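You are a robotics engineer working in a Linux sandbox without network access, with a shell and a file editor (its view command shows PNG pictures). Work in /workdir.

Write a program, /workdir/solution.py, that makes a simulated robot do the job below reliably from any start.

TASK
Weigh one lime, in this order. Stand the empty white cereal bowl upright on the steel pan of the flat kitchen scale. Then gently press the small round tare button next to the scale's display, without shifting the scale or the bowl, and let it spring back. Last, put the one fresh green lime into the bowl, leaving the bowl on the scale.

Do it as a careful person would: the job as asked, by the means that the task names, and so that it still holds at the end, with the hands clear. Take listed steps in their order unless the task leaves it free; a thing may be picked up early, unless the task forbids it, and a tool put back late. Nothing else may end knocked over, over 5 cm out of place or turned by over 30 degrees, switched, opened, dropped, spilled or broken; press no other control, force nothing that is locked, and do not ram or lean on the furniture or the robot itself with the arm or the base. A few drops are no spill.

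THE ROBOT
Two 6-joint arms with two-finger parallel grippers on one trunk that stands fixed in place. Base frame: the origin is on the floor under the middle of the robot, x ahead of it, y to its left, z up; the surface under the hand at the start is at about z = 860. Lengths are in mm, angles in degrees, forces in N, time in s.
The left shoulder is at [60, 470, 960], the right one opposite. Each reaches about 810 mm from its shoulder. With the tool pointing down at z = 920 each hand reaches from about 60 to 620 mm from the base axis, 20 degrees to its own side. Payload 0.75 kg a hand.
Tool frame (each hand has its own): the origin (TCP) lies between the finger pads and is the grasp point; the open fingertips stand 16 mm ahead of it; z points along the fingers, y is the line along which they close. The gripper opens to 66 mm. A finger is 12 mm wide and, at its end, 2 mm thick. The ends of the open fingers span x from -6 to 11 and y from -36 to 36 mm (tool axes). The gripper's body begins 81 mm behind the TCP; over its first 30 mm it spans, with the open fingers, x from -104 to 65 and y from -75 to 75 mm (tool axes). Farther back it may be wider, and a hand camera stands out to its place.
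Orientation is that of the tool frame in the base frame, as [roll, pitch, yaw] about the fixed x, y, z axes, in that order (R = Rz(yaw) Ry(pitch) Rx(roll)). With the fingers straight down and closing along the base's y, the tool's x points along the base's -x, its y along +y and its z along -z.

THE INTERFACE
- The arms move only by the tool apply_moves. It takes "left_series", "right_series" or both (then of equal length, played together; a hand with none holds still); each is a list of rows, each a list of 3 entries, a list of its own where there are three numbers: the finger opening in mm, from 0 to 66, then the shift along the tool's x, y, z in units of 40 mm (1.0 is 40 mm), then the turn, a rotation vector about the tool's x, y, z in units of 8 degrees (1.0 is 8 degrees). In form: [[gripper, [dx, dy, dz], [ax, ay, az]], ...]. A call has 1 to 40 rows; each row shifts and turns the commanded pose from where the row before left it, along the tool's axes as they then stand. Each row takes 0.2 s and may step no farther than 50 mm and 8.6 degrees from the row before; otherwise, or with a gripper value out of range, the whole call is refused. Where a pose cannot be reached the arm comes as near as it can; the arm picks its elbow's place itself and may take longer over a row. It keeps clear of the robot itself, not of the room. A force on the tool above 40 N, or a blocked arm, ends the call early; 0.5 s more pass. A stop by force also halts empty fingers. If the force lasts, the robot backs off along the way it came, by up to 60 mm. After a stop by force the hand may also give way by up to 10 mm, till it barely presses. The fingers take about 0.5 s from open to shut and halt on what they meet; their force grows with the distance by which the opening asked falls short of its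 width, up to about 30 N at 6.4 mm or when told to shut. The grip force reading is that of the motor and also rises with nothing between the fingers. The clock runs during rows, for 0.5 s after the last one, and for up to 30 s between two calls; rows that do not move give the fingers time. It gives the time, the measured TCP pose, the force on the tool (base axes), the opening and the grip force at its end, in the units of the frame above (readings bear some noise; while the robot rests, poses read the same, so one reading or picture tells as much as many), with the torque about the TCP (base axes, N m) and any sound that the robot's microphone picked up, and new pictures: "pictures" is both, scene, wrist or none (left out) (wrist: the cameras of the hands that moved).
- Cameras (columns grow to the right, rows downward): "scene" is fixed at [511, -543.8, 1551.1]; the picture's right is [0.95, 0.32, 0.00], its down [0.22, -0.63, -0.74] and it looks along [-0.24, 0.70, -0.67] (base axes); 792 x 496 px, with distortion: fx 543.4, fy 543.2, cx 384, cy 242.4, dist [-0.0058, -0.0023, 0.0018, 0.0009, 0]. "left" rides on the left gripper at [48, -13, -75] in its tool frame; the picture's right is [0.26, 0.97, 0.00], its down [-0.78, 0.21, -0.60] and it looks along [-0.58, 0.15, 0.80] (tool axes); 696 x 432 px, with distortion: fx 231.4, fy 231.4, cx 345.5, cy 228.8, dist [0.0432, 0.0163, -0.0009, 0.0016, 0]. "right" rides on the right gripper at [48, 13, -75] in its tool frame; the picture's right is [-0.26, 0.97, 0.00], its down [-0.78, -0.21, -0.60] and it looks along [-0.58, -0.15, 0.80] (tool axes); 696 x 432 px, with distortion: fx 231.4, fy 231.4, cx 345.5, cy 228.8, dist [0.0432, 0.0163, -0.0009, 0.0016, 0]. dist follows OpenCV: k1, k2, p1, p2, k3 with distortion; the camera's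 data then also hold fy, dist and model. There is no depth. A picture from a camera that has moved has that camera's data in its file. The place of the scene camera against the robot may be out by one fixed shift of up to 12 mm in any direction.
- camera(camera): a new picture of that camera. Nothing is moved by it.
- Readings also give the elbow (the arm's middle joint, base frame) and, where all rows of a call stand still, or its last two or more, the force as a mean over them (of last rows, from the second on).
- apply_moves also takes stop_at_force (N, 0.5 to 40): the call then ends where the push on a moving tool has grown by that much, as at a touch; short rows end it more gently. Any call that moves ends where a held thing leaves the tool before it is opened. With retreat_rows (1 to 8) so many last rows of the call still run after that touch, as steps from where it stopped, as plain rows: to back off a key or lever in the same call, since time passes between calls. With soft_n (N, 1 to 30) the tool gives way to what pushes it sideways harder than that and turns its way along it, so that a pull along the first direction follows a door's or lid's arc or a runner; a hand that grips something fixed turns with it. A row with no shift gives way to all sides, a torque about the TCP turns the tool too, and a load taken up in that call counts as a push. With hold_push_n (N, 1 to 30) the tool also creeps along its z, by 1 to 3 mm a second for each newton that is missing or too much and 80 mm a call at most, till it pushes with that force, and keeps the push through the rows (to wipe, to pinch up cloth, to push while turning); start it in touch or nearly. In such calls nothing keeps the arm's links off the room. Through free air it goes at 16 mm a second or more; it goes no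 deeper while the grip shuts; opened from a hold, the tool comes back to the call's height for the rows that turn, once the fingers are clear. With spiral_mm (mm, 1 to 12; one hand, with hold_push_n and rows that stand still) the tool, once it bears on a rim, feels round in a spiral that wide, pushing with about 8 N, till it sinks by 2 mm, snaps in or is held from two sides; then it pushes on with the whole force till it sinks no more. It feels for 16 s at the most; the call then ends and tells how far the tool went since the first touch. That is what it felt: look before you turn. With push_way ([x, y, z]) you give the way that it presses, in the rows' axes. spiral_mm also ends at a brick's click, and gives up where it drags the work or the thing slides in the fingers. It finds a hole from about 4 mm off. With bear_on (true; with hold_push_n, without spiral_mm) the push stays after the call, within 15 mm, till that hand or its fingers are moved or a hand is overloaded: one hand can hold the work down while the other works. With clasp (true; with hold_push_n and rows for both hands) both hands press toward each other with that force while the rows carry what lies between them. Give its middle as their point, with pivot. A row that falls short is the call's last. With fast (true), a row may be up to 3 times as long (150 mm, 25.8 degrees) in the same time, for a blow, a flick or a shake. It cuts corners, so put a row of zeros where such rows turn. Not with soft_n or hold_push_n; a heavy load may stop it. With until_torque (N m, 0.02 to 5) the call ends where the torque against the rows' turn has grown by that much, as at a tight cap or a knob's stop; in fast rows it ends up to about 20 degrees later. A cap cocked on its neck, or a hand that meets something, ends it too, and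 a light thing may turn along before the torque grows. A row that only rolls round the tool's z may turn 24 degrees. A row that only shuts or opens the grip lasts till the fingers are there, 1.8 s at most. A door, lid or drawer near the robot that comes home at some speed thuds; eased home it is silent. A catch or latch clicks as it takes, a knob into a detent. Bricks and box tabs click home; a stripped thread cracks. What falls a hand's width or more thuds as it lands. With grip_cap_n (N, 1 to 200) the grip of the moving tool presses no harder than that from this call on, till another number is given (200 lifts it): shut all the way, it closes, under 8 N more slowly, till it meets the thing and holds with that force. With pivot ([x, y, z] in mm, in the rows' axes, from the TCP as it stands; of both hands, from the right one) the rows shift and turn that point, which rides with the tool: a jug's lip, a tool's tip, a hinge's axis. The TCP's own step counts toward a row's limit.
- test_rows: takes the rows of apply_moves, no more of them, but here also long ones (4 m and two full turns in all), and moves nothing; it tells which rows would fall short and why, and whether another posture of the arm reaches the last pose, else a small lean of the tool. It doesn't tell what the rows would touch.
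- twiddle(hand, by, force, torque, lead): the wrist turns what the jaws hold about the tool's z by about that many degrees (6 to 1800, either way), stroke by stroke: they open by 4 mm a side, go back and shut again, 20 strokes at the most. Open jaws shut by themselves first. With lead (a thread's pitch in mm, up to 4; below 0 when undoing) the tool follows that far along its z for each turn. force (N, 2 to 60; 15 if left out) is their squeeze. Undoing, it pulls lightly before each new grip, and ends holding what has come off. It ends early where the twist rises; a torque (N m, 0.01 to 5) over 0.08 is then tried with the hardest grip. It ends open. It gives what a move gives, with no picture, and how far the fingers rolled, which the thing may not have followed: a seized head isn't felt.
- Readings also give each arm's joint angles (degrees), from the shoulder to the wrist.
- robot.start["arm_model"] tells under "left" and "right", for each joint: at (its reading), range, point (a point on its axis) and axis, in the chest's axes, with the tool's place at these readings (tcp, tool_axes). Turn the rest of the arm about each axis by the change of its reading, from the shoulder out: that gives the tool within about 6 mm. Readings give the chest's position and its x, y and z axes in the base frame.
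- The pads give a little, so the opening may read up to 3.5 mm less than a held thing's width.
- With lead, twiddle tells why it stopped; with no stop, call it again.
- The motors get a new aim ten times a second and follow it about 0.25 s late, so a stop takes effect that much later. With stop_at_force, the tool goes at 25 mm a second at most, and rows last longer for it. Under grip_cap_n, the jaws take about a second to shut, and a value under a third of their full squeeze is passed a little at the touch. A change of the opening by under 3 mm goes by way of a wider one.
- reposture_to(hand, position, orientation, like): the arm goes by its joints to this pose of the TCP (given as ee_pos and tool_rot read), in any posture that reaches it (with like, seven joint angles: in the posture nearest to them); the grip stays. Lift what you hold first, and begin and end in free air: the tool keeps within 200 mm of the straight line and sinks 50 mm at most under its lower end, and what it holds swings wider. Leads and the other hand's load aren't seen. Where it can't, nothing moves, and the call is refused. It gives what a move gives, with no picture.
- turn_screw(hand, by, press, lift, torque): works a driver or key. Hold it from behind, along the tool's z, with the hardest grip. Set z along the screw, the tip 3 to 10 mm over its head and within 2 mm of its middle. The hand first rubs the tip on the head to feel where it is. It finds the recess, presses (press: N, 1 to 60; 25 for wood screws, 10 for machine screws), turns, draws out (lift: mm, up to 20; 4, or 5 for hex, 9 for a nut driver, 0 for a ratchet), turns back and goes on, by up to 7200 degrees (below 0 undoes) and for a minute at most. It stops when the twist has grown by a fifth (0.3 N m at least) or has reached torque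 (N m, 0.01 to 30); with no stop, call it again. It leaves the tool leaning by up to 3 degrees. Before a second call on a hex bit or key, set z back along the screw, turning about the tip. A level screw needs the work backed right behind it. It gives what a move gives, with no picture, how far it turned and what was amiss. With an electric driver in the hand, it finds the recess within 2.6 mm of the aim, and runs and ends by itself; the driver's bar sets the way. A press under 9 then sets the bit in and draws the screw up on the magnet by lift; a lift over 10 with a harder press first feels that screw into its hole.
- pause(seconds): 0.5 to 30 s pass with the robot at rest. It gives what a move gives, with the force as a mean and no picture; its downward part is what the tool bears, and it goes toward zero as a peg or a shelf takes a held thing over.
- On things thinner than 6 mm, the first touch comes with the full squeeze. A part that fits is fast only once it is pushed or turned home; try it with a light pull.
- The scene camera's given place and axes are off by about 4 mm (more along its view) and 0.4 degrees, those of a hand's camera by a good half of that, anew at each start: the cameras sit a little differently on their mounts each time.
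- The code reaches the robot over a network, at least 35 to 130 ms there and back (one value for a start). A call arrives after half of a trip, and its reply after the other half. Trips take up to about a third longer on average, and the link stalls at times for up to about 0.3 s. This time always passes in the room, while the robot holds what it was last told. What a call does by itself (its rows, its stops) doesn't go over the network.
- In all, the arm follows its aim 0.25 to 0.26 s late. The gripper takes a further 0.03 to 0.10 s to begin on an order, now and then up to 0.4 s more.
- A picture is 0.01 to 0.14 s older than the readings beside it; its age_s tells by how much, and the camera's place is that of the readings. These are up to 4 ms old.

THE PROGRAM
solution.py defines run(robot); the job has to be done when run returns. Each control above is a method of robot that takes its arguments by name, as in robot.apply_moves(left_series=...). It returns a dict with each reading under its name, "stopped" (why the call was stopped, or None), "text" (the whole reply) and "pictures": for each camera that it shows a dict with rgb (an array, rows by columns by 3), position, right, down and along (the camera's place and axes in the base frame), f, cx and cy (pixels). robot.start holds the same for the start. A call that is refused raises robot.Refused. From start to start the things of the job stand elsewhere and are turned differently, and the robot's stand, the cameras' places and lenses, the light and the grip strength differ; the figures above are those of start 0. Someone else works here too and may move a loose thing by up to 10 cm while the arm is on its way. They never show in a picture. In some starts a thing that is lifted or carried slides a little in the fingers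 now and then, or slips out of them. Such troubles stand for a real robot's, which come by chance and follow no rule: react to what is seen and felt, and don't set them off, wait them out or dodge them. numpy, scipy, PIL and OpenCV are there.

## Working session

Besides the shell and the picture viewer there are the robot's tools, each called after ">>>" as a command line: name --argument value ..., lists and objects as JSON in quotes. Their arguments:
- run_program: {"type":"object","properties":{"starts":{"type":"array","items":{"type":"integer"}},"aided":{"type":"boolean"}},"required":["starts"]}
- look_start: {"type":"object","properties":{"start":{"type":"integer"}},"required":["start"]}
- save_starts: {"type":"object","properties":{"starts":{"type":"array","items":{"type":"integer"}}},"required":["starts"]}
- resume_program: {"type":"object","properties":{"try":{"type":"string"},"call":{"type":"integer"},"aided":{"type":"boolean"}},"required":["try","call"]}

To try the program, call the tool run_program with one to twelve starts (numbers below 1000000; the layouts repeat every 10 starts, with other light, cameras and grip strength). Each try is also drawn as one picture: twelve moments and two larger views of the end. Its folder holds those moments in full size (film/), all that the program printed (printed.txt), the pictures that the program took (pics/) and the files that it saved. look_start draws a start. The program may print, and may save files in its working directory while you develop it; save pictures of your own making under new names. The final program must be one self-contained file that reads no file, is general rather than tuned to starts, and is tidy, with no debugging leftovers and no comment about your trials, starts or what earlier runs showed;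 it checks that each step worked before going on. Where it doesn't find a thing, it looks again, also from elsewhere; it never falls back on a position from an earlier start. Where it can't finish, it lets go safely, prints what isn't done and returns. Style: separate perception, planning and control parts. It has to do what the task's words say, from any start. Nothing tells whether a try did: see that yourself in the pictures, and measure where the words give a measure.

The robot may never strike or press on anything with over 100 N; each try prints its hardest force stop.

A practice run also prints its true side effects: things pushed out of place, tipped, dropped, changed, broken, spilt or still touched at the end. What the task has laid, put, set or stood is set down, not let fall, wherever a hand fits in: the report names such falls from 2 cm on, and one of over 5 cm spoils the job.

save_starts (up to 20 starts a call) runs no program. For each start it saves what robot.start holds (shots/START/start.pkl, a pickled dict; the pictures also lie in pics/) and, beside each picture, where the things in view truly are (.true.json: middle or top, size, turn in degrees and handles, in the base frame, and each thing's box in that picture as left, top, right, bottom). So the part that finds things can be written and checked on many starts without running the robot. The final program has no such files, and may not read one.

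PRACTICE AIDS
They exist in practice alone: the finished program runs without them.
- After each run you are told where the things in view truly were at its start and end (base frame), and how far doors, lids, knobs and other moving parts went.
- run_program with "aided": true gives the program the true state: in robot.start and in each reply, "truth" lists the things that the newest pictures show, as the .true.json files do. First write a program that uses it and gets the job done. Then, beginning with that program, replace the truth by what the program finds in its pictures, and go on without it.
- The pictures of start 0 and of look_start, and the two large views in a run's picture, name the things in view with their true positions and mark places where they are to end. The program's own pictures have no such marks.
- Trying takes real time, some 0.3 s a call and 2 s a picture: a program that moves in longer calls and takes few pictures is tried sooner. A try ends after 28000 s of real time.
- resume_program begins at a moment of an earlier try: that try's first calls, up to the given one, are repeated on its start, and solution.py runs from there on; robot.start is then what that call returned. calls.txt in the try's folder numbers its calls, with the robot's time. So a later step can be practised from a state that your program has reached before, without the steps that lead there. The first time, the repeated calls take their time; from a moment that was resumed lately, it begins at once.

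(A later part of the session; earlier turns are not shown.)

```bash
cd /workdir/dev; wc -l sol.py; sed -n 1,420p sol.py
```

```text
1124 sol.py
"""Weighs a lime: stands the bowl on the scale, presses tare, and lays the lime in the bowl.

The scene camera finds the things and tells which step is due; the hand cameras guide each approach.
Lengths are in mm and angles in degrees, in the robot's base frame.
"""
import copy
import math
from dataclasses import dataclass, field, replace

import cv2
import numpy as np
from scipy.spatial.transform import Rotation

# ----------------------------------------------------------------------------------------------------
# Shapes and geometry
# ----------------------------------------------------------------------------------------------------

UP = np.array([0.0, 0.0, 1.0])
STAR = np.vstack([np.eye(3), -np.eye(3)])
COUNTER_Z = 860.0
WORK_CENTRE = np.array([450.0, 0.0, COUNTER_Z])
WORK_RADIUS = 420.0

# The scale's origin is the middle of its top; x points away from the display.
SCALE_HALF = (110.0, 85.0)
SCALE_HEIGHT = 18.0
SCALE_CORNER = 21.0
PAN_CENTRE = np.array([18.0, 0.0, 0.0])
DISPLAY_CENTRE = np.array([-86.0, 0.0, 0.0])
DISPLAY_HALF = (12.0, 30.0)
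ZERO_TEXT_WIDTH = 31.0
BUTTON_TOP = np.array([-86.0, -55.0, 3.0])
BUTTON_RADIUS = 9.0

# The bowl's origin is the middle of its rim; its wall is given as (radius, height).
BOWL_RADIUS = 74.5
BOWL_HEIGHT = 68.0
BOWL_WALL = np.array([(75, 0), (73, -10), (70, -20), (65.5, -30), (59.5, -40), (51, -50), (39, -60), (33, -68)])
WALL_SLOPE = 22.5

LIME_RADII = np.array([28.5, 24.0, 23.5])
LIME_DEPTH_IN_BOWL = 37.0

# Points of the hand are in the tool frame; a finger's y counts outward from its pad.
SHOULDERS = {"left": np.array([60.0, 470.0, 960.0]), "right": np.array([60.0, -470.0, 960.0])}
WRIST = np.array([0.0, 0.0, -200.0])
FINGERS_DOWN = np.diag([-1.0, 1.0, -1.0])
FULL_OPENING = 66.0
FINGER_IN_VIEW = np.array([(11, 0, 16), (-6, 0, 16), (11, 3, 16), (-6, 3, 16), (22, 0, -35), (22, 23, -35),
                           (25, 24, -45), (25, 0, -45), (20, 24, -58), (-6, 0, -40), (-6, 0, -70)], float)


def turn(*vector):
    return Rotation.from_rotvec(vector, degrees=True).as_matrix()


def unit(v):
    return v / np.maximum(np.linalg.norm(v, axis=-1, keepdims=True), 1e-9)


def level(heading):
    angle = np.radians(heading)
    return np.stack([np.cos(angle), np.sin(angle), np.zeros_like(angle)], -1)


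def gap(a, b):
    """The level distance between two points."""
    return float(np.linalg.norm((a - b)[:2]))


def wrapped(angle, period=360.0):
    return (angle + period / 2) % period - period / 2


@dataclass
class Pose:
    """A frame, turned by yaw about the vertical and then by slant, a rotation vector about a level axis."""
    position: np.ndarray
    yaw: float = 0.0
    slant: np.ndarray = field(default_factory=lambda: np.zeros(2))

    @property
    def axes(self):
        return turn(*self.slant, 0) @ turn(0, 0, self.yaw)

    def place(self, local):
        return local @ self.axes.T + self.position

    def local(self, points):
        return (points - self.position) @ self.axes

    def shifted(self, by):
        return replace(self, position=self.position + by)

    def at_height(self, height):
        return self.shifted((height - self.position[2]) * UP)


class HandPose(Pose):
    """A tool frame; with no slant the fingers point straight down."""

    @classmethod
    def from_axes(cls, position, axes, near_yaw):
        upright = axes @ FINGERS_DOWN
        slant = math.degrees(math.acos(min(upright[2, 2], 1.0))) * unit(np.cross(UP, upright[:, 2]))
        ahead = turn(*slant).T @ upright[:, 0]
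        yaw = near_yaw + wrapped(math.degrees(math.atan2(ahead[1], ahead[0])) - near_yaw)
        return cls(position, yaw, slant[:2])

    @property
    def axes(self):
        return super().axes @ FINGERS_DOWN

    def backed(self, distance):
        return self.shifted(-distance * self.axes[:, 2])

    def tilted(self, tilt):
        return HandPose.from_axes(self.position, turn(*tilt, 0) @ self.axes, self.yaw)

    def toward(self, other, share):
        pairs = ((self.position, other.position), (self.yaw, other.yaw), (self.slant, other.slant))
        return HandPose(*(a + share * (b - a) for a, b in pairs))


def over_scale(point, scale):
    return bool(np.all(np.abs(scale.local(point)[:2]) < SCALE_HALF))


# ----------------------------------------------------------------------------------------------------
# Perception
# ----------------------------------------------------------------------------------------------------

TILT_DOUBT = 4.0
GOOD_SUPPORT = 0.92


@dataclass
class Sighting(Pose):
    """A thing's pose in a view, with the hand's tilt that goes with it.

    seen is the share of its outline that is in view, support the share of that which lies on edges.
    """
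    tilt: np.ndarray = field(default_factory=lambda: np.zeros(2))
    support: float = 0.0
    seen: float = 0.0


def sample(image, uv):
    """Bilinear samples of an image at pixel positions of shape (rows, columns, 2); zero outside."""
    uv = uv.astype(np.float32)
    return cv2.remap(image, uv[..., 0], uv[..., 1], cv2.INTER_LINEAR)


class View:
    """A picture with its camera.

    A hand is truly tilted some degrees against its reading. Things are placed in a frame that is level
    and agrees with the reading at the TCP; that tilt is fitted along with their poses.
    """

    def __init__(self, picture, hand=None):
        self.rgb = picture["rgb"][..., :3].astype(np.float32) / 255
        self.lab = cv2.cvtColor(cv2.GaussianBlur(self.rgb, (0, 0), 0.7), cv2.COLOR_RGB2Lab)
        self.glare = cv2.erode((self.rgb.min(-1) > 0.94).astype(np.float32), np.ones((5, 5)))
        self.free = np.ones(self.rgb.shape[:2], np.float32)
        self.origin = np.array(picture["position"], float)
        self.axes = Rotation.from_matrix(np.transpose([picture[k] for k in ("right", "down", "along")])).as_matrix()
        self.focal = np.array([picture["f"], picture.get("fy", picture["f"])], float)
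        self.centre = np.array([picture["cx"], picture["cy"]], float)
        self.dist = np.array(picture.get("dist", np.zeros(5)), float)
        self.pivot, self.tilt, self.tilt_doubts = self.origin, np.zeros(2), [0.01]
        if hand is not None:
            self.pivot, self.tilt, self.tilt_doubts = hand.reading.position, hand.tilt, sorted({hand.doubt, TILT_DOUBT})
            for side in (-1, 1):
                uv = self._pixels(hand.reading.place((FINGER_IN_VIEW + [0, hand.opening / 2, 0]) * [1, side, 1]))
                self._hide(np.vstack([uv, uv + [0, 600]]))

    def _hide(self, uv, margin=8):
        hull = cv2.convexHull(np.clip(uv, -3000, 3000).astype(np.int32))
        cv2.fillConvexPoly(self.free, hull, 0)
        cv2.polylines(self.free, [hull], True, 0, 2 * margin)

    def _pixels(self, points):
        q = (points - self.origin) @ self.axes
        xy = q[..., :2] / np.maximum(q[..., 2:], 1.0)
        xy = xy * np.minimum(1.0, 2.5 / np.maximum(np.linalg.norm(xy, axis=-1, keepdims=True), 1e-9))
        x, y = xy[..., 0], xy[..., 1]
        k1, k2, p1, p2, k3 = self.dist
        r2 = x * x + y * y
        gain = 1 + r2 * (k1 + r2 * (k2 + r2 * k3))
        bent = np.stack([x * gain + 2 * p1 * x * y + p2 * (r2 + 2 * x * x),
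                         y * gain + 2 * p2 * x * y + p1 * (r2 + 2 * y * y)], -1)
        return bent * self.focal + self.centre

    @property
    def eye(self):
        return (self.origin - self.pivot) @ turn(*self.tilt, 0) + self.pivot

    def project(self, points, tilt=None):
        tilt = self.tilt if tilt is None else tilt
        return self._pixels((points - self.pivot) @ turn(*tilt, 0).T + self.pivot)

    def point_at(self, pixel, height):
        """Where the ray of a pixel comes down to a height."""
        bent = ((np.array(pixel) - self.centre) / self.focal).reshape(1, 1, 2)
        ray = self.axes @ np.append(cv2.undistortPoints(bent, np.eye(3), self.dist), 1) @ turn(*self.tilt, 0)
        return self.eye + ray * (height - self.eye[2]) / min(ray[2], -0.01)

    def pixels_per_mm(self, points):
        return self.focal[0] / np.maximum((points - self.origin) @ self.axes[:, 2], 30.0)

    def shows(self, uv):
        return sample(self.free, uv) > 0.99

    def without(self, *bodies):
        """This view with the hull of each set of points masked out."""
        other = copy.copy(self)
        other.free = self.free.copy()
        for points in bodies:
            other._hide(self.project(points), margin=3)
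        return other


# An outline is a function of the eye's place in the thing's frame; it gives edge points and their tangents.

def rounded_box(centre, half, radius, step):
    points, tangents = [], []
    for quarter, signs in enumerate([(1, 1), (-1, 1), (-1, -1), (1, -1)]):
        corner = centre + np.append(np.subtract(half, radius) * signs, 0)
        arc = round(radius * math.pi / 2 / step)
        for angle in 90 * (quarter + (np.arange(arc) + 0.5) / max(arc, 1)):
            points.append(corner + radius * level(angle))
            tangents.append(level(angle + 90))
        length = 2 * (half[quarter % 2] - radius)
        straight = round(length / step)
        for run_length in length * (np.arange(straight) + 0.5) / max(straight, 1):
            tangents.append(level(90.0 * quarter + 180))
            points.append(corner + radius * level(90.0 * quarter + 90) + run_length * tangents[-1])
    return np.array([points, tangents])


SCALE_EDGES = np.hstack([rounded_box(-1.5 * UP, SCALE_HALF, SCALE_CORNER, 5.0),
                         rounded_box(DISPLAY_CENTRE, DISPLAY_HALF, 0.0, 3.0),
                         rounded_box(BUTTON_TOP - 1.5 * UP, (BUTTON_RADIUS,) * 2, BUTTON_RADIUS, 2.0)])
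BOWL_RIM = rounded_box(np.zeros(3), (BOWL_RADIUS,) * 2, BOWL_RADIUS, 4.0)
BOWL_SURFACE = np.vstack([radius * level(np.arange(0.0, 360, 15)) + height * UP for radius, height in BOWL_WALL])


def scale_outline(_eye):
    return SCALE_EDGES


def bowl_outline(_eye):
    return BOWL_RIM


def lime_outline(eye):
    """The silhouette of an ellipsoid: that of a unit sphere, stretched."""
    eye = eye / LIME_RADII
    near = 1 / max(eye @ eye, 1.1)
    across = np.linalg.svd(eye[None])[2][1:]
    angles = np.arange(0.0, 360, 6)
    points = near * eye + math.sqrt(1 - near) * level(angles)[:, :2] @ across
    return points * LIME_RADII, unit(level(angles + 90)[:, :2] @ across * LIME_RADII)


def find_edges(view, uv, normals, reach):
    """The offset along each normal to the likeliest edge, and that edge's contrast."""
    offsets = np.arange(-reach - 1, reach + 1.25, 0.5)
    line = uv[:, None] + normals[:, None] * offsets[:, None]
    along = normals[:, None, ::-1] * [-1, 1]
    before, on, after = (sample(view.lab, line + k * along) for k in (-1.5, 0, 1.5))
    profile = (before + on + after) / 3
    across = np.linalg.norm(profile[:, 4:] - profile[:, :-4], axis=-1) / 2
    sideways = np.linalg.norm(after - before, axis=-1)[:, 2:-2] / 3
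    clear = view.shows(line)
    contrast = np.maximum(across - sideways, 0) * (clear[:, 4:] & clear[:, :-4])
    offsets = offsets[2:-2]
    padded = np.pad(contrast, ((0, 0), (1, 1)), constant_values=np.inf)
    peaks = (contrast >= padded[:, :-2]) & (contrast >= padded[:, 2:])
    best = (peaks * np.sqrt(contrast) * np.exp(-0.5 * (offsets / reach) ** 2)).argmax(1)
    rows = np.arange(len(uv))
    low, mid, high = (contrast[rows, np.clip(best + k, 0, len(offsets) - 1)] for k in (-1, 0, 1))
    shift = 0.25 * (high - low) / np.maximum(2 * mid - low - high, 1e-3)
    return offsets[best] + np.clip(shift, -0.25, 0.25), mid * peaks[rows, best]


def fit_outline(view, outline, guess, reach, height_doubt, yaw_doubt, tilt_doubt):
    """Draws an outline onto the picture's edges, starting reach pixels wide and narrowing down."""
    def pose(v):
        return Pose(v[:3], v[3], v[4:6])

    def pixels(v, local):
        return view.project(pose(v).place(local), v[6:])

    v = anchor = np.r_[guess.position, guess.yaw, guess.slant, view.tilt]
    slant_doubt = 6.0 if np.linalg.norm(guess.slant) > 1 else 0.01
    stiffness = np.array([50, 50, height_doubt, yaw_doubt, slant_doubt, slant_doubt, tilt_doubt, tilt_doubt]) ** -2.0
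    for width in np.geomspace(reach, 2.5, 5):
        points, tangents = outline(pose(v).local(view.eye))
        slack = 0.6 * view.pixels_per_mm(pose(v).place(points))
        uv = pixels(v, points)
        normals = unit(pixels(v, points + 0.5 * tangents) - uv)[:, ::-1] * [-1, 1]
        offset, contrast = find_edges(view, uv, normals, width + np.median(slack))
        target = uv + offset[:, None] * normals
        trust = 0.1 * np.clip(contrast / 3.0, 0, 1) ** 2
        for _ in range(3):
            now = pixels(v, points)
            miss = np.sum((target - now) * normals, 1)
            slope = np.stack([np.sum((pixels(v + 0.05 * e, points) - now) * normals, 1) / 0.05 for e in np.eye(8)], 1)
            weight = trust / (1 + (miss / (0.3 * width + 0.5 * slack)) ** 2) ** 2
            v = v + np.linalg.solve(slope.T @ (slope * weight[:, None]) + np.diag(stiffness),
                                    slope.T @ (weight * miss) + stiffness * (anchor - v))
    uv = pixels(v, points)[None]
    visible = (view.shows(uv) & (sample(view.glare, uv) < 0.5))[0]
    hits = visible & (np.abs(miss) < 1.1 + slack) & (contrast > 1.0)
    return Sighting(v[:3], v[3], v[4:6], v[6:], hits.sum() / max(visible.sum(), 1), visible.mean())


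def laid_flat(view, plane, half, cell):
    """The picture laid onto the xy plane of a pose: its colours, which cells are seen, and their places."""
    xs, ys = (np.arange(-h, h + cell / 2, cell) for h in half)
    grid = plane.place(np.stack(np.broadcast_arrays(xs[:, None], ys[None, :], 0.0), -1))
    uv = view.project(grid)
    return sample(view.lab, uv), view.shows(uv), grid


def search_outline(view, outline, around, radius, yaws):
    """The best few poses for a flat outline within radius of a pose, by matching edge directions."""
    points, tangents = outline(1000 * UP)
    cell = 2.0 if radius < 100 else 3.0
    middle = math.ceil(np.linalg.norm(points, axis=1).max() / cell) + 1
    flat, valid, grid = laid_flat(view, Pose(around.position, 0, around.slant), [radius + middle * cell] * 2, cell)
    gx, gy = np.gradient(cv2.GaussianBlur(flat, (0, 0), 0.8), axis=(0, 1))
    doubled = np.sum((gx + 1j * gy) ** 2, -1) * cv2.erode(valid.astype(np.uint8), np.ones((5, 5)))
    doubled /= np.abs(doubled) + 3.0 ** 2
    fields = [cv2.GaussianBlur(part.astype(np.float32), (0, 0), 1.2) for part in (doubled.real, doubled.imag)]
    best, best_yaw = np.full(valid.shape, -1.0), np.zeros(valid.shape)
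    for yaw in yaws:
        cells = np.rint((points @ turn(0, 0, -yaw))[:, :2] / cell).astype(int) + middle
        wanted = -(tangents @ turn(0, 0, -yaw) @ [1, 1j, 0]) ** 2 / len(points)
        score = 0
        for image, values in zip(fields, (wanted.real, wanted.imag)):
            kernel = np.zeros((2 * middle + 1,) * 2, np.float32)
            np.add.at(kernel, tuple(cells.T), values)
            score = score + cv2.filter2D(image, -1, kernel, borderType=cv2.BORDER_CONSTANT)
        best_yaw[score > best] = yaw
        best = np.maximum(best, score)
    best[np.linalg.norm(grid - around.position, axis=-1) > radius] = -1
    found = []
    for _ in range(3):
        peak = np.unravel_index(best.argmax(), best.shape)
        found.append(Pose(grid[peak], best_yaw[peak], around.slant))
        best[np.linalg.norm(grid - grid[peak], axis=-1) < 10] = -1
    return found


def best_of(sightings, support=0.68, seen=0.27):
    good = [s for s in sightings if s is not None and s.support >= support and s.seen >= seen]
    return max(good, key=lambda s: (s.support - 0.4) * s.seen, default=None)


def match(view, outline, around, radius, yaws=(0.0,)):
    """The sighting of a flat outline within radius of a pose, or None; a poor fit frees the hand's tilt."""
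    reach = np.clip(3 + 4 * view.pixels_per_mm(around.position), 6, 12)
    guesses, best = search_outline(view, outline, around, radius, yaws), None
    for doubt in view.tilt_doubts:
        fits = [fit_outline(view, outline, guess, reach, 8.0, 10.0 if len(yaws) > 1 else 0.01, doubt)
                for guess in guesses]
        best = best_of([best] + [fit for fit in fits
                                 if abs(fit.position[2] - around.position[2]) < 28 and np.linalg.norm(fit.tilt) < 10])
        if best and best.support > GOOD_SUPPORT:
            break
    return best


def track(view, outline, last, radius, yaws=(0.0,)):
    """As match, and also above and below the last sighting while the fit is poor."""
    best = None
    for rise in (0, -14, 14):
        best = best_of((best, match(view, outline, last.shifted(rise * UP), radius, yaws)))
        if best and best.support > 0.82:
            break
    return best


def track_scale(view, last, radius=60, twist=9):
    return track(view, scale_outline, last, radius, last.yaw + np.arange(-twist, twist + 1, 3))


def track_bowl(view, last):
    return track(view, bowl_outline, last, 90)


def track_bowl_past_lime(view, last):
    """As track_bowl, for a hand that holds the lime."""
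    return track_bowl(view.without(view.pivot + 36 * STAR), last)


def find_carried_bowl(view, expected, heading):
    """The bowl in the fingers, put at its expected height; it may droop on its far side, along the heading."""
    droops = (Pose(expected.position - 1.3 * droop * UP, 0, droop * level(heading + 90)[:2]) for droop in (2, 11, 20))
    bowl = best_of(match(view, bowl_outline, around, 50) for around in droops)
    return bowl and replace(bowl, position=view.point_at(view.project(bowl.position), expected.position[2]))


def find_scale(view, last):
    everywhere = Pose(WORK_CENTRE + SCALE_HEIGHT * UP)
    return last and track_scale(view, last) or match(view, scale_outline, everywhere, WORK_RADIUS, range(-180, 180, 4))


def find_bowl(view):
    """The bowl's rim: upright on the counter or the scale, or else leaning between the two."""
    def search(rise, slant):
        return match(view, bowl_outline, Pose(WORK_CENTRE + (BOWL_HEIGHT + rise) * UP, 0, slant), WORK_RADIUS)

    upright = best_of(search(rise, np.zeros(2)) for rise in (0, SCALE_HEIGHT))
    if upright and upright.support > 0.8:
        return upright
    slants = (lean * level(way)[:2] for lean in (13, 24) for way in np.arange(0.0, 360, 40))
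```

```bash
cd /workdir/dev; sed -n 420,800p sol.py
```

```text
    slants = (lean * level(way)[:2] for lean in (13, 24) for way in np.arange(0.0, 360, 40))
    leaning = best_of((search(SCALE_HEIGHT / 2, slant) for slant in slants), 0.8)
    return leaning if leaning and np.linalg.norm(leaning.slant) > 6 else upright


def find_scale_and_bowl(view, last_scale):
    """Both sightings, either of which may be None; the scale levels the view and settles the bowl's distance."""
    bowl = find_bowl(view)
    scale = find_scale(view.without(bowl.place(BOWL_SURFACE)) if bowl else view, last_scale)
    if scale:
        view.tilt = scale.tilt
    if scale and bowl and np.linalg.norm(bowl.slant) < 1:
        pixel, rim_z = view.project(bowl.position, bowl.tilt), scale.position[2] + BOWL_HEIGHT
        on_scale = view.point_at(pixel, rim_z)
        bowl.position = on_scale if over_scale(on_scale, scale) else view.point_at(pixel, rim_z - SCALE_HEIGHT)
    return scale, bowl


def lime_patches(view):
    """The middle pixels of the strongly yellow-green patches, largest first."""
    hue, saturation, value = np.moveaxis(cv2.cvtColor(cv2.GaussianBlur(view.rgb, (0, 0), 0.8), cv2.COLOR_RGB2HSV), -1, 0)
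    chroma = saturation * value * ((hue > 52) & (hue < 100) & (saturation > 0.3))
    mask = cv2.morphologyEx((chroma > 0.16).astype(np.uint8), cv2.MORPH_OPEN, np.ones((3, 3)))
    _, labels, stats, _ = cv2.connectedComponentsWithStats(mask)
    middles = []
    for label in 1 + np.argsort(-stats[1:, cv2.CC_STAT_AREA])[:4]:
        patch = labels == label
        strong = np.percentile(chroma[patch], 85)
        if patch.sum() >= 60 and strong > 0.25:
            middles.append(cv2.minEnclosingCircle(np.argwhere(patch & (chroma > 0.5 * strong))[:, ::-1].copy())[0])
    return middles


def match_lime(view, guesses):
    fits = [fit_outline(view, lime_outline, Pose(guess, yaw), 3 + 7 * view.pixels_per_mm(guess), 4.0, 60.0, 0.01)
            for guess in guesses for yaw in (0.0, 60.0, 120.0)]
    return best_of(fits, support=0.6, seen=0.4)


def track_lime(view, last):
    guesses = (view.point_at(pixel, last.position[2]) for pixel in lime_patches(view))
    return match_lime(view, [guess for guess in guesses if gap(guess, last.position) < 130])


def find_lime(view, scale, bowl):
    """The lime where it rests: in the bowl, on the scale or on the counter."""
    def resting_place(pixel):
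        if gap(view.point_at(pixel, bowl.position[2]), bowl.position) < BOWL_RADIUS:
            return view.point_at(pixel, bowl.position[2] - LIME_DEPTH_IN_BOWL)
        on_scale = view.point_at(pixel, scale.position[2] + LIME_RADII[2])
        return on_scale if over_scale(on_scale, scale) else view.point_at(pixel, on_scale[2] - SCALE_HEIGHT)

    guesses = map(resting_place, lime_patches(view))
    return match_lime(view, [guess for guess in guesses if gap(guess, WORK_CENTRE) < 1.4 * WORK_RADIUS])


def reads_zero(view, scale):
    """Whether the display's text is as short as a lone zero with its unit; None where it can't be read."""
    cell = 0.5
    display = Pose(scale.place(DISPLAY_CENTRE), scale.yaw)
    flat, valid, _ = laid_flat(view, display, np.subtract(DISPLAY_HALF, 2.5), cell)
    light = flat[..., 0]
    paper, ink = np.percentile(light, [80, 3])
    columns = np.flatnonzero((light < (paper + ink) / 2).sum(0) >= 3)
    if valid.mean() < 0.9 or paper - ink < 15 or len(columns) < 10:
        return None
    return bool(np.ptp(columns) * cell < 1.2 * ZERO_TEXT_WIDTH)


# ----------------------------------------------------------------------------------------------------
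# Planning
# ----------------------------------------------------------------------------------------------------

EASY_STRETCH = 588.0
FULL_STRETCH = 599.0
MAX_SPIN = 160.0
FULL_ROLL = 167.0
TCP = np.zeros(3)
LIME_IN_HAND = np.array([3.0, 0.0, 6.0])
PAD_CENTRE = np.array([5.0, 0.0, 0.0])
RIM_GRIP_RADIUS = 70.0
RIM_GRIP_DEPTH = 20.0
RIM_OPENING = 56.0
BOWL_CARRY_HEIGHT = 66.0
BOWL_HOVER_HEIGHT = 42.0
LIME_CARRY_HEIGHT = 62.0
RELEASE_OPENING = 54.0


def bearing(side, point):
    x, y, _ = point - SHOULDERS[side]
    return math.degrees(math.atan2(y, x))


def outward(side):
    return 1 if side == "left" else -1


def reaching(side, target, held, lean, spin, swing=0.0):
    """The pose that brings the tool point held to the target, the fingers leaning away from the shoulder.

    With no spin the camera is on the shoulder's side; swing turns the whole hand about the vertical.
    """
    heading = bearing(side, target) + swing
    pose = HandPose(np.zeros(3), heading - spin, lean * level(heading - 90)[:2])
    return pose.shifted(target - pose.place(held))


def stretch(hand, pose):
    return np.linalg.norm(pose.tilted(hand.tilt).place(WRIST) - SHOULDERS[hand.side])


def reachable(hand, pose):
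    """Whether the arm stays well bent; a stretched arm's friction reads as force, so lean is spent first."""
    return stretch(hand, pose) <= hand.stretch_limit - np.interp(np.linalg.norm(pose.slant), (20, 38), (20, 0))


def within_reach(side, pose):
    """The pose, drawn in and rolled back as far as the arm's length and the wrist's end stops ask."""
    offset = pose.place(WRIST) - SHOULDERS[side]
    excess = math.hypot(*offset[:2]) - math.sqrt(max(FULL_STRETCH ** 2 - offset[2] ** 2, 0))
    heading = bearing(side, pose.place(WRIST))
    yaw = heading + np.clip(pose.yaw - heading, -FULL_ROLL, FULL_ROLL)
    return replace(pose, yaw=yaw).shifted(-max(excess, 0) * unit(offset * [1, 1, 0]))


def best_side(*needs):
    """The arm with the least far to reach, for (point, extra length that its pose asks) pairs."""
    return min(SHOULDERS, key=lambda side: max(gap(point, SHOULDERS[side]) + extra for point, extra in needs))


def parking_pose(side):
    """Drawn back behind the counter's edge, out of the other arm's way and the scene camera's view."""
    return HandPose(np.array([150.0, 235.0 * outward(side), 1120.0]), -115.0 * outward(side))


def lookout_poses(side):
    places = (((330, 160), 0), ((400, 20), 0), ((380, 300), 40), ((330, 160), -70), ((330, 160), 70))
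    return [reaching(side, np.array([x, y * outward(side), 1090.0]), TCP, 10, spin * outward(side))
            for (x, y), spin in places]


def hand_points(opening):
    """Points on the fingers, the camera and the face of the gripper's body."""
    sections = np.array([[(x, side * (opening / 2 + y), z) for x in xs for y in (0, thickness) for side in (-1, 1)]
                         for z, xs, thickness in ((16, (-4, 10), 2), (-55, (-13, 32), 26), (-81, (-20, 32), 42))])
    fingers = [np.linspace(sections[0], sections[1], 10), np.linspace(sections[1], sections[2], 4)]
    camera = [(x, y, -66) for x in (42, 60) for y in (-22, 0, 22)]
    body = [(x, y, -81) for x in np.linspace(-104, 65, 9) for y in np.linspace(-75, 75, 8)]
    return np.vstack([*np.concatenate(fingers), camera, body])


def room_to_bowl(points, bowl):
    local = bowl.local(points)
    wall = np.concatenate([np.linspace(a, b, 3) for a, b in zip(BOWL_WALL, BOWL_WALL[1:])])
    return np.linalg.norm(np.c_[np.hypot(local[:, 0], local[:, 1]), local[:, 2]][:, None] - wall, axis=-1).min()


def room_to_scale(points, scale):
    local = scale.local(points)
    return np.linalg.norm(np.maximum(np.c_[np.abs(local[:, :2]) - SCALE_HALF, local[:, 2]], 0), axis=1).min()


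def swept(pose, points):
    """The hand's points along the last stretch of its way in."""
    return np.vstack([pose.backed(distance).place(points) for distance in (0, 20, 45)])


def best_option(options):
    """The pose of the best (merit, pose) pair, or None."""
    return max(options, key=lambda option: option[0], default=(0, None))[1]


def rim_grip(side, bowl, around=0.0):
    """The fingers astride the bowl's wall and along it, so many degrees around from the shoulder's side."""
    heading = bearing(side, bowl.position) + around
    upright = HandPose(np.zeros(3), heading - 90 * outward(side), WALL_SLOPE * level(heading - 90)[:2])
    tipped = Pose(bowl.position, 0, bowl.slant)
    axes = tipped.axes @ upright.axes
    target = tipped.place(-RIM_GRIP_RADIUS * level(heading) - RIM_GRIP_DEPTH * UP)
    return HandPose.from_axes(target - axes @ PAD_CENTRE, axes, upright.yaw)


def bowl_in_hand(hand):
    """Where a rim grip holds the bowl's middle, and the heading from the fingers to it."""
    pose = hand.reading.tilted(-hand.tilt)
    heading = pose.yaw + 90 * outward(hand.side)
    return Pose(pose.place(PAD_CENTRE) + RIM_GRIP_RADIUS * level(heading) + RIM_GRIP_DEPTH * UP), heading


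def plan_bowl_grip(hand, bowl, scale):
    """A rim grip on the shoulder's side, or farther around where the hand has no room there."""
    points, options = hand_points(RIM_OPENING), []
    for around in (0, -20, 20, -40, 40, -60, 60):
        pose = rim_grip(hand.side, bowl, around)
        if stretch(hand, pose) <= EASY_STRETCH:
            way = swept(pose, points)
            room = min(room_to_scale(way, scale), way[:, 2].min() - scale.position[2] + SCALE_HEIGHT)
            options.append((min(room, 14) - abs(around) / 8, pose))
    return best_option(options)


def lime_side(lime, goal):
    return best_side((lime.position, 80), (goal, 0))


def bowl_place(scale, lime):
    """The pan's middle, or a little short of it where the lime's arm would have far to reach."""
    place = scale.place(PAN_CENTRE) + BOWL_HEIGHT * UP
    if lime:
        side = lime_side(lime, place)
        place = place - np.clip(gap(place, SHOULDERS[side]) - 670, 0, 11) * level(bearing(side, place))
    return Pose(place)


def plan_bowl_carry(start, goal):
    """Level and well clear of the scale's edge, then down a little over the pan."""
    past_edge = start.toward(goal, 0.6).at_height(goal.position[2] + BOWL_CARRY_HEIGHT)
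    return past_edge, goal.shifted(BOWL_HOVER_HEIGHT * UP)


def plan_press(hand, scale, bowl):
    """The shut fingertips on the button, with the display in view and the hand clear of the bowl."""
    points, options = hand_points(0), []
    for lean in (22, 12, 30, 38, 46):
        for spin in (0, -40, 40, -80, 80):
            tip = np.array([4 + 4 * math.cos(math.radians(spin)), 0, 16])
            pose = reaching(hand.side, scale.place(BUTTON_TOP), tip, lean, spin)
            if reachable(hand, pose):
                room = room_to_bowl(swept(pose, points), bowl)
                options.append((min(room, 18) - abs(spin) / 10 - abs(lean - 22) / 4, pose))
    return best_option(options)


def plan_lime_grip(hand, lime, scale, bowl):
    """A grip across the lime's short side that keeps the hand off the scale, the bowl and the ground."""
    points, options = hand_points(FULL_OPENING), []
    heading = bearing(hand.side, lime.position)
    for lean in (8, 0, 16, 24, 32, 40):
        for twist in np.arange(-180.0, 180, 15):
            spin = wrapped(heading - lime.yaw + twist)
            pose = reaching(hand.side, lime.position, LIME_IN_HAND, lean, spin)
            pose = pose.shifted(max(lime.position[2] - LIME_RADII[2] + 9 - pose.place(points)[:, 2].min(), 0) * UP)
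            if abs(spin) <= MAX_SPIN and reachable(hand, pose):
                way = swept(pose, points)
                room = min(room_to_bowl(way, bowl), room_to_scale(way, scale))
                lifted = pose.place(LIME_IN_HAND)[2] - lime.position[2]
                bother = abs(wrapped(twist, 180)) / 8 + abs(lean - 8) / 8 + abs(pose.yaw - hand.reading.yaw) / 60
                options.append((min(room, 20) - bother - lifted, pose))
    return best_option(options)


def plan_lime_release(hand, bowl):
    """The lime just over the bowl's floor, the hand as upright as its reach allows.

    The fingers' slim side is turned to the near rim; a swing keeps the wrist's roll off its end stop.
    """
    points = hand_points(RELEASE_OPENING)
    way = math.copysign(1, bearing(hand.side, hand.reading.position) - hand.reading.yaw)
    floor = bowl.position + 6 * level(bearing(hand.side, bowl.position)) - LIME_DEPTH_IN_BOWL * UP
    for height in range(6, 16):
        target = floor + height * UP
        poses = (reaching(hand.side, target, LIME_IN_HAND, lean, 180 * way, 10 * way) for lean in range(18, 50))
        pose = next((pose for pose in poses if reachable(hand, pose)), None)
        if pose is None or room_to_bowl(pose.place(points), bowl) > 15:
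            break
    return pose


def plan_lime_carry(grip, entry, bowl):
    """Low over the counter while the hand turns, and up only just short of the bowl."""
    low = grip.position[2] + LIME_CARRY_HEIGHT
    share = np.clip((gap(grip.position, bowl.position) - 150) / max(gap(grip.position, entry.position), 1), 0, 1)
    if share == 0:
        return (grip.at_height(entry.position[2] + 20),)
    near = replace(grip.toward(entry, share), yaw=entry.yaw)
    return grip.at_height(low), near.at_height(low), near.at_height(entry.position[2] + 15)


def stands_on_pan(bowl, scale, tolerance):
    return gap(bowl.position, scale.place(PAN_CENTRE)) < tolerance and np.linalg.norm(bowl.slant) < 6


def lies_in(lime, bowl):
    return lime is not None and gap(lime.position, bowl.position) < 62 and lime.position[2] < bowl.position[2]


# ----------------------------------------------------------------------------------------------------
# Control
# ----------------------------------------------------------------------------------------------------

MAX_ROWS = 40
JOINT_SLACK = 28.0
FREE_LAG = 5.0
EMPTY_OPENING = 1.2
CLEAR_Z = 1030.0
LAG_LOW, LAG_HIGH = np.array([-11.0, -11.0, -38.0]), np.array([11.0, 11.0, 18.0])


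class Setback(Exception):
    """Something went wrong that another attempt may mend."""


class Arm:
    """One arm. Its rows step a commanded pose, the aim, which the soft joints trail; so that aim is tracked."""

    def __init__(self, robot, side):
        self.robot, self.side = robot, side
        self.tilt, self.doubt = np.zeros(2), TILT_DOUBT
        self.stretch_limit = EASY_STRETCH
        self.taken_from, self.held_width = None, 0.0
        self._take(robot.start, bearing(side, np.array(robot.start[side + "_ee_pos"])))
        self.aim, self.grip = self.reading, min(max(self.opening, 0.0), FULL_OPENING)

    def _take(self, reply, near_yaw):
        axes = Rotation.from_euler("xyz", reply[self.side + "_tool_rot"], degrees=True).as_matrix()
        self.reading = HandPose.from_axes(np.array(reply[self.side + "_ee_pos"], float), axes, near_yaw)
        self.opening = reply[self.side + "_gripper_width"]
        self.reply = reply

    def _row(self, before, after):
        shift = before.local(after.position) / 40
        twist = Rotation.from_matrix(before.axes.T @ after.axes).as_rotvec(degrees=True) / 8
        return [float(self.grip), shift.tolist(), twist.tolist()]

    def _follow(self, aims, step=25.0, rest=0, pictures="none"):
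        path = [self.aim]
        for aim in aims:
            start = path[-1]
            angle = math.hypot(aim.yaw - start.yaw, np.linalg.norm(aim.slant - start.slant))
            count = max(1, math.ceil(np.linalg.norm(aim.position - start.position) / step), math.ceil(angle / 7))
            path += [within_reach(self.side, start.toward(aim, (k + 1) / count)) for k in range(count)]
        path += [path[-1]] * rest
        for first in range(0, len(path) - 1, MAX_ROWS):
            part = path[first:first + MAX_ROWS + 1]
            rows = [self._row(before, after) for before, after in zip(part, part[1:])]
            shown = pictures if first + MAX_ROWS + 1 >= len(path) else "none"
            reply = self.robot.apply_moves(**{self.side + "_series": rows}, pictures=shown)
            halt = reply["stopped"] or ("out of reach" if "out of reach" in reply["text"] else None)
            self._take(reply, bearing(self.side, part[-1].position) if halt else part[-1].yaw)
            lag = self.reading.position - part[-1].position
            self.aim = self.reading if halt else part[-1].shifted(lag - np.clip(lag, LAG_LOW, LAG_HIGH))
            if self.taken_from is not None and not self.holding:
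                self.taken_from = None
                raise Setback(f"the {self.side} hand lost what it held")
            if halt:
                self.stretch_limit = max(self.stretch_limit - 8, EASY_STRETCH - 24)
                raise Setback(f"the {self.side} arm was stopped ({halt})")

    def _anchor(self):
        """Commands the aim outright: rows only step it, and the start or a stop leave it uncertain."""
        angles = Rotation.from_matrix(self.aim.axes).as_euler("xyz", degrees=True)
        reply = self.robot.reposture_to(hand=self.side, position=self.aim.position.tolist(),
                                        orientation=angles.tolist(), like=self.reply[self.side + "_joint angles"])
        self._take(reply, self.aim.yaw)

    @property
    def holding(self):
        return self.taken_from is not None and self.opening > EMPTY_OPENING

    @property
    def lag(self):
        return self.reading.position - self.aim.position

    def parts(self):
        """Points that span the fingers, the gripper's body and the forearm."""
        hand = self.reading.place(hand_points(self.opening))
        behind = self.reading.local(hand)[:, 2] < -60
        wrist = self.reading.place(WRIST) + 60 * STAR
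        elbow = self.reply[self.side + "_elbow"] + 60 * STAR
        return hand[~behind], np.vstack([hand[behind], wrist]), np.vstack([wrist, elbow])

    def move(self, *poses, step=25.0):
        """Aims at the poses in turn; the hand ends up to a joint's slack off the last."""
        self._follow([pose.tilted(self.tilt) for pose in poses], step)

    def look(self, *poses, rest=2):
        """Moves, comes to rest and takes a picture."""
        self._follow([pose.tilted(self.tilt) for pose in poses], rest=rest, pictures="wrist")
        return View(self.reply["pictures"][self.side], self)
```

```bash
cd /workdir/dev; sed -n 800,1250p sol.py
```

```text
    def learn_tilt(self, sighting):
        self.tilt, self.doubt = sighting.tilt, 1.2

    def settle(self, pose, tolerance=2.5, allowed=8.0):
        """Comes down to a pose, allowing for the lag and correcting what is left of it.

        It never corrects upward, which would only take up the joints' slack.
        """
        for _ in range(4):
            miss = self.miss(pose)
            self.move(pose.shifted(self.aim.position + miss - pose.position), step=12.0)
            if self.lag[2] > FREE_LAG + 3:
                self._follow([self.aim.shifted(self.lag[2] * UP)])
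                break
            if np.linalg.norm(self.miss(pose)) < tolerance:
                break
        if np.linalg.norm(self.miss(pose)) > allowed:
            raise Setback(f"the {self.side} hand was held up on its way in")

    def miss(self, pose):
        return np.minimum(pose.position - self.reading.position, [np.inf, np.inf, 0])

    def sink(self, depth, over=None):
        """A short step down, steering toward the vertical through a pose."""
        steer = 0.5 * self.miss(over) * [1, 1, 0] if over else 0
        self._follow([self.aim.shifted(steer - depth * UP)], rest=1)

    def touch_down(self, over, step, depth, lag, until=lambda: False):
        """Sinks in steps until the hand is held up, which shows as so much lag."""
        for _ in range(math.ceil(depth / step)):
            self.sink(step, over)
            if until() or self.lag[2] > lag:
                return

    def set_grip(self, opening):
        self.grip = opening
        self._follow([], rest=3)

    def grasp(self, narrowest, widest):
        self.set_grip(0.0)
        if not narrowest < self.opening < widest:
            self.set_grip(min(self.opening + 30, FULL_OPENING))
            raise Setback(f"the {self.side} hand did not get a proper grip")
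        self.taken_from, self.held_width = self.reading.tilted(-self.tilt), self.opening

    def release(self, opening):
        self.taken_from = None
        self.set_grip(opening)

    def withdraw(self, height=CLEAR_Z):
        """Backs out upward. The joints' slack is taken up first, or the hand would start off sideways."""
        if self.aim.position[2] < height:
            lifted = self.aim.shifted(min(JOINT_SLACK, height - self.aim.position[2]) * UP)
            back = -self.aim.axes[:, 2] / -self.aim.axes[2, 2] - UP
            way = UP + back * min(1.0, math.tan(math.radians(WALL_SLOPE)) / max(np.linalg.norm(back), 1e-6))
            self._follow([lifted, lifted.shifted((height - lifted.position[2]) * way)], step=18.0)

    def set_down(self, pose):
        """Lowers what is held until it is borne, at the pose or sooner if it has slid, and lets go of it."""
        self.settle(pose.shifted(24 * UP), tolerance=4.0, allowed=20.0)
        self.touch_down(pose, step=3.5, depth=60.0, lag=np.clip(self.lag[2], -7, 1.5) + 4.5,
                        until=lambda: self.reading.position[2] < pose.position[2] - 7)
        self.release(min(self.opening + 30, FULL_OPENING))

    def put_back(self):
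        """Returns what is held to where it was taken from."""
        home = self.taken_from
        height = max(self.aim.position[2], home.position[2] + 80)
        if gap(self.reading.position, home.position) > 15:
            self.withdraw(height if self.held_width < 30 else CLEAR_Z)
            self.move(home.at_height(self.aim.position[2]))
        self.set_down(home)

    def park(self):
        goal = parking_pose(self.side)
        if np.linalg.norm(self.aim.position - goal.position) > 20:
            self.withdraw()
            self.grip = FULL_OPENING
            self.move(goal)
            self._anchor()


# ----------------------------------------------------------------------------------------------------
# The job
# ----------------------------------------------------------------------------------------------------

MAX_ROUNDS = 18
STEPS = ("the bowl is not standing on the scale", "the scale is not tared", "the lime is not in the bowl")


class Job:
    """Surveys the counter, does the first step that is not done, and so on until all is seen to be done."""

    def __init__(self, robot):
        self.robot = robot
        self.arms = {side: Arm(robot, side) for side in SHOULDERS}
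        self.scale = self.bowl = self.lime = None
        self.offsets = {side: np.zeros(3) for side in SHOULDERS}
        self.tared = False
        self.regrips = 0
        self.steps_done = 0

    def work(self):
        for rounds_left in reversed(range(MAX_ROUNDS)):
            try:
                self.clear_hands()
                self.survey()
                self.steps_done = self.count_steps_done()
                if self.steps_done == len(STEPS) or not rounds_left:
                    return
                (self.stand_bowl, self.press_tare, self.put_lime)[self.steps_done]()
            except (Setback, self.robot.Refused) as trouble:
                print(f"Setback: {trouble}.")

    def count_steps_done(self):
        if not stands_on_pan(self.bowl, self.scale, 36 if self.tared else 26):
            return 0
        if not self.tared:
            return 1
        return 3 if lies_in(self.lime, self.bowl) else 2

    def clear_hands(self):
        for arm in self.arms.values():
            if arm.holding:
                arm.put_back()
            arm.taken_from = None
            arm.park()

    # Looking

    def scene_view(self):
        return View(self.robot.camera(camera="scene")["pictures"]["scene"])

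    def views(self):
        """The scene camera's view, then those of each hand from several places."""
        yield self.scene_view()
        for arm in self.arms.values():
            for pose in lookout_poses(arm.side):
                yield arm.look(pose)
            arm.park()
        yield self.scene_view()

    def survey(self):
        """Finds the things anew; the lime need not be found until its turn has come."""
        scale = bowl = lime = None
        for view in self.views():
            if not (scale and bowl):
                new_scale, new_bowl = find_scale_and_bowl(view, scale or self.scale)
                scale, bowl = new_scale or scale, new_bowl or bowl
            if scale and bowl:
                lime = find_lime(view, scale, bowl)
                if lime or not self.tared:
                    break
        else:
            raise Setback("the " + ("lime" if scale and bowl else "bowl" if scale else "scale") + " was not found")
        self.scale, self.bowl, self.lime = scale, bowl, lime
        self.clear_hands()

    def as_felt_by(self, arm, thing):
        """A surveyed thing in the frame of an arm's readings."""
        return thing.shifted(self.offsets[arm.side])

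    def sight(self, arm, pose, track, last):
        """Looks for a thing from a pose, and from others above it if need be."""
        for shift in ((0, 0, 0), (10, 0, -30), (-15, 25, -65), (30, -35, -90)):
            sighting = track(arm.look(pose.shifted(pose.axes @ shift)), last)
            if sighting:
                return sighting
        raise Setback(f"the {arm.side} hand's camera lost sight of its goal")

    @staticmethod
    def planned(arm, pose):
        if pose is None:
            raise Setback(f"the goal is out of the {arm.side} arm's reach")
        return pose

    def close_in(self, arm, track, sighting, plan, distances):
        """Nears a thing in stages with a look at each, and starts over where it has moved.

        Gives the last sighting and the pose planned for it.
        """
        stage = 0
        for _ in range(3 * len(distances)):
            pose = self.planned(arm, plan(sighting))
            if stage == len(distances):
                return sighting, pose
            last, sighting = sighting, self.sight(arm, pose.backed(distances[stage]), track, sighting)
            if track is not track_lime:
                arm.learn_tilt(sighting)
            if gap(sighting.position, last.position) < (15 if stage else 35):
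                stage += 1
            elif stage:
                arm.withdraw()
                stage = 0
        raise Setback("the goal did not hold still")

    def scale_tracker(self, arm):
        bowl = self.as_felt_by(arm, self.bowl).place(BOWL_SURFACE)
        return lambda view, last: track_scale(view.without(bowl), last)

    def note_offset(self, arm, scale):
        offset = scale.position - self.scale.position
        if np.linalg.norm(offset) > 45:
            raise Setback("the scale was moved")
        self.offsets[arm.side] = offset

    # The steps

    def stand_bowl(self):
        arm = self.arms[best_side((self.bowl.position, 0), (self.scale.place(PAN_CENTRE), 0))]
        scale, _ = self.close_in(arm, self.scale_tracker(arm), self.as_felt_by(arm, self.scale),
                                 lambda scale: plan_bowl_grip(arm, bowl_place(scale, self.lime), scale), (160,))
        self.note_offset(arm, scale)
        arm.grip = RIM_OPENING
        bowl, grip = self.close_in(arm, track_bowl, self.as_felt_by(arm, self.bowl),
                                   lambda bowl: plan_bowl_grip(arm, bowl, scale), (150, 98, 60))
        arm.settle(grip)
        arm.grasp(EMPTY_OPENING, 22.0)
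        self.tared = self.tared and lies_in(self.lime, self.bowl)
        height = max(self.bowl_goal(arm).position[2], grip.position[2]) + BOWL_CARRY_HEIGHT
        lifted = rim_grip(arm.side, Pose(bowl.position)).at_height(height)
        arm.move(grip.at_height(height), lifted, step=15.0)
        self.inspect_load(arm)
        arm.set_down(self.carry_bowl(arm, lifted))

    def bowl_goal(self, arm):
        return rim_grip(arm.side, self.as_felt_by(arm, bowl_place(self.scale, self.lime)))

    def inspect_load(self, arm):
        """Sees that the bowl hangs well and where the scale is now; gives how far the bowl hangs aside."""
        offset = self.offsets[arm.side]
        expected, heading = bowl_in_hand(arm)
        expected = expected.shifted(-offset)
        view = self.scene_view().without(*(part - offset for part in arm.parts()))
        bowl = find_carried_bowl(view, expected, heading) or expected
        if gap(bowl.position, expected.position) > 24 or np.linalg.norm(bowl.slant) > 15 + 2 * self.regrips:
            self.regrips += 1
            raise Setback("the bowl slid in the fingers")
        scale = track_scale(view.without(bowl.place(BOWL_SURFACE)), self.scale, radius=130, twist=24)
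        if scale and gap(scale.position, self.scale.position) > 8:
            self.scale = scale
        return np.clip(bowl.position - expected.position, -12, 12)

    def carry_bowl(self, arm, start):
        """Brings the bowl over the pan, wherever that is by now, and gives the pose to set it down at."""
        for _ in range(3):
            scale, goal = self.scale, self.bowl_goal(arm)
            if stretch(arm, goal) > EASY_STRETCH:
                break
            arm.move(*plan_bowl_carry(start, goal), step=15.0)
            aside = self.inspect_load(arm)
            if self.scale is scale:
                return goal.shifted(-aside)
            start = goal
        raise Setback("the scale was moved away")

    def press_tare(self):
        arm = self.arms[best_side((self.scale.place(BUTTON_TOP), 0))]
        track = self.scale_tracker(arm)

        def plan(scale):
            return plan_press(arm, scale, self.bowl.shifted(scale.position - self.scale.position))

        scale, _ = self.close_in(arm, track, self.as_felt_by(arm, self.scale), plan, (130,))
        self.note_offset(arm, scale)
        arm.grip = 0.0
        scale, press = self.close_in(arm, track, scale, plan, (60, 28))

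        def clicked():
            return "click" in str(arm.reply.get("heard"))

        arm.settle(press.shifted(8 * UP), tolerance=3.0)
        arm.touch_down(press, step=2.0, depth=30.0, lag=FREE_LAG + 5, until=clicked)
        heard = clicked()
        if heard:
            arm.sink(3.5)
        arm.move(press.shifted(115 * UP))
        for _ in range(3):
            view = arm.look(rest=10)
            scale = track(view, scale) or scale
            zero = reads_zero(view, scale)
            if zero:
                break
        self.tared = heard if zero is None else zero
        if not self.tared:
            raise Setback("the display did not go to zero")

    def put_lime(self):
        arm = self.arms[lime_side(self.lime, self.bowl.position)]
        scale, bowl, lime = (self.as_felt_by(arm, thing) for thing in (self.scale, self.bowl, self.lime))
        _, grip = self.close_in(arm, track_lime, lime, lambda lime: plan_lime_grip(arm, lime, scale, bowl),
                                (130, 75, 45))
        arm.settle(grip)
        arm.grasp(35.0, 62.0)

        def plan(bowl):
            return plan_lime_release(arm, bowl)

        distances = (110, 72, 42)
        arm.move(*plan_lime_carry(grip, self.planned(arm, plan(bowl)).backed(distances[0]), bowl))
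        seen, release = self.close_in(arm, track_bowl_past_lime, bowl, plan, distances)
        if not stands_on_pan(seen, scale, 45):
            raise Setback("the bowl was moved off the pan")
        arm.settle(release, tolerance=6.5, allowed=18.0)
        arm.release(min(max(RELEASE_OPENING, arm.opening + 9), FULL_OPENING))

    def finish(self):
        """Leaves the hands empty and clear, and tells what is not done."""
        for _ in range(3):
            try:
                self.clear_hands()
                break
            except (Setback, self.robot.Refused) as trouble:
                print(f"Setback: {trouble}.")
        if self.steps_done < len(STEPS):
            print("Not done: " + "; ".join(STEPS[self.steps_done:]) + ".")
        else:
            print("Done: the bowl is on the scale, tared, with the lime in it.")


def run(robot):
    job = Job(robot)
    job.work()
    job.finish()
```

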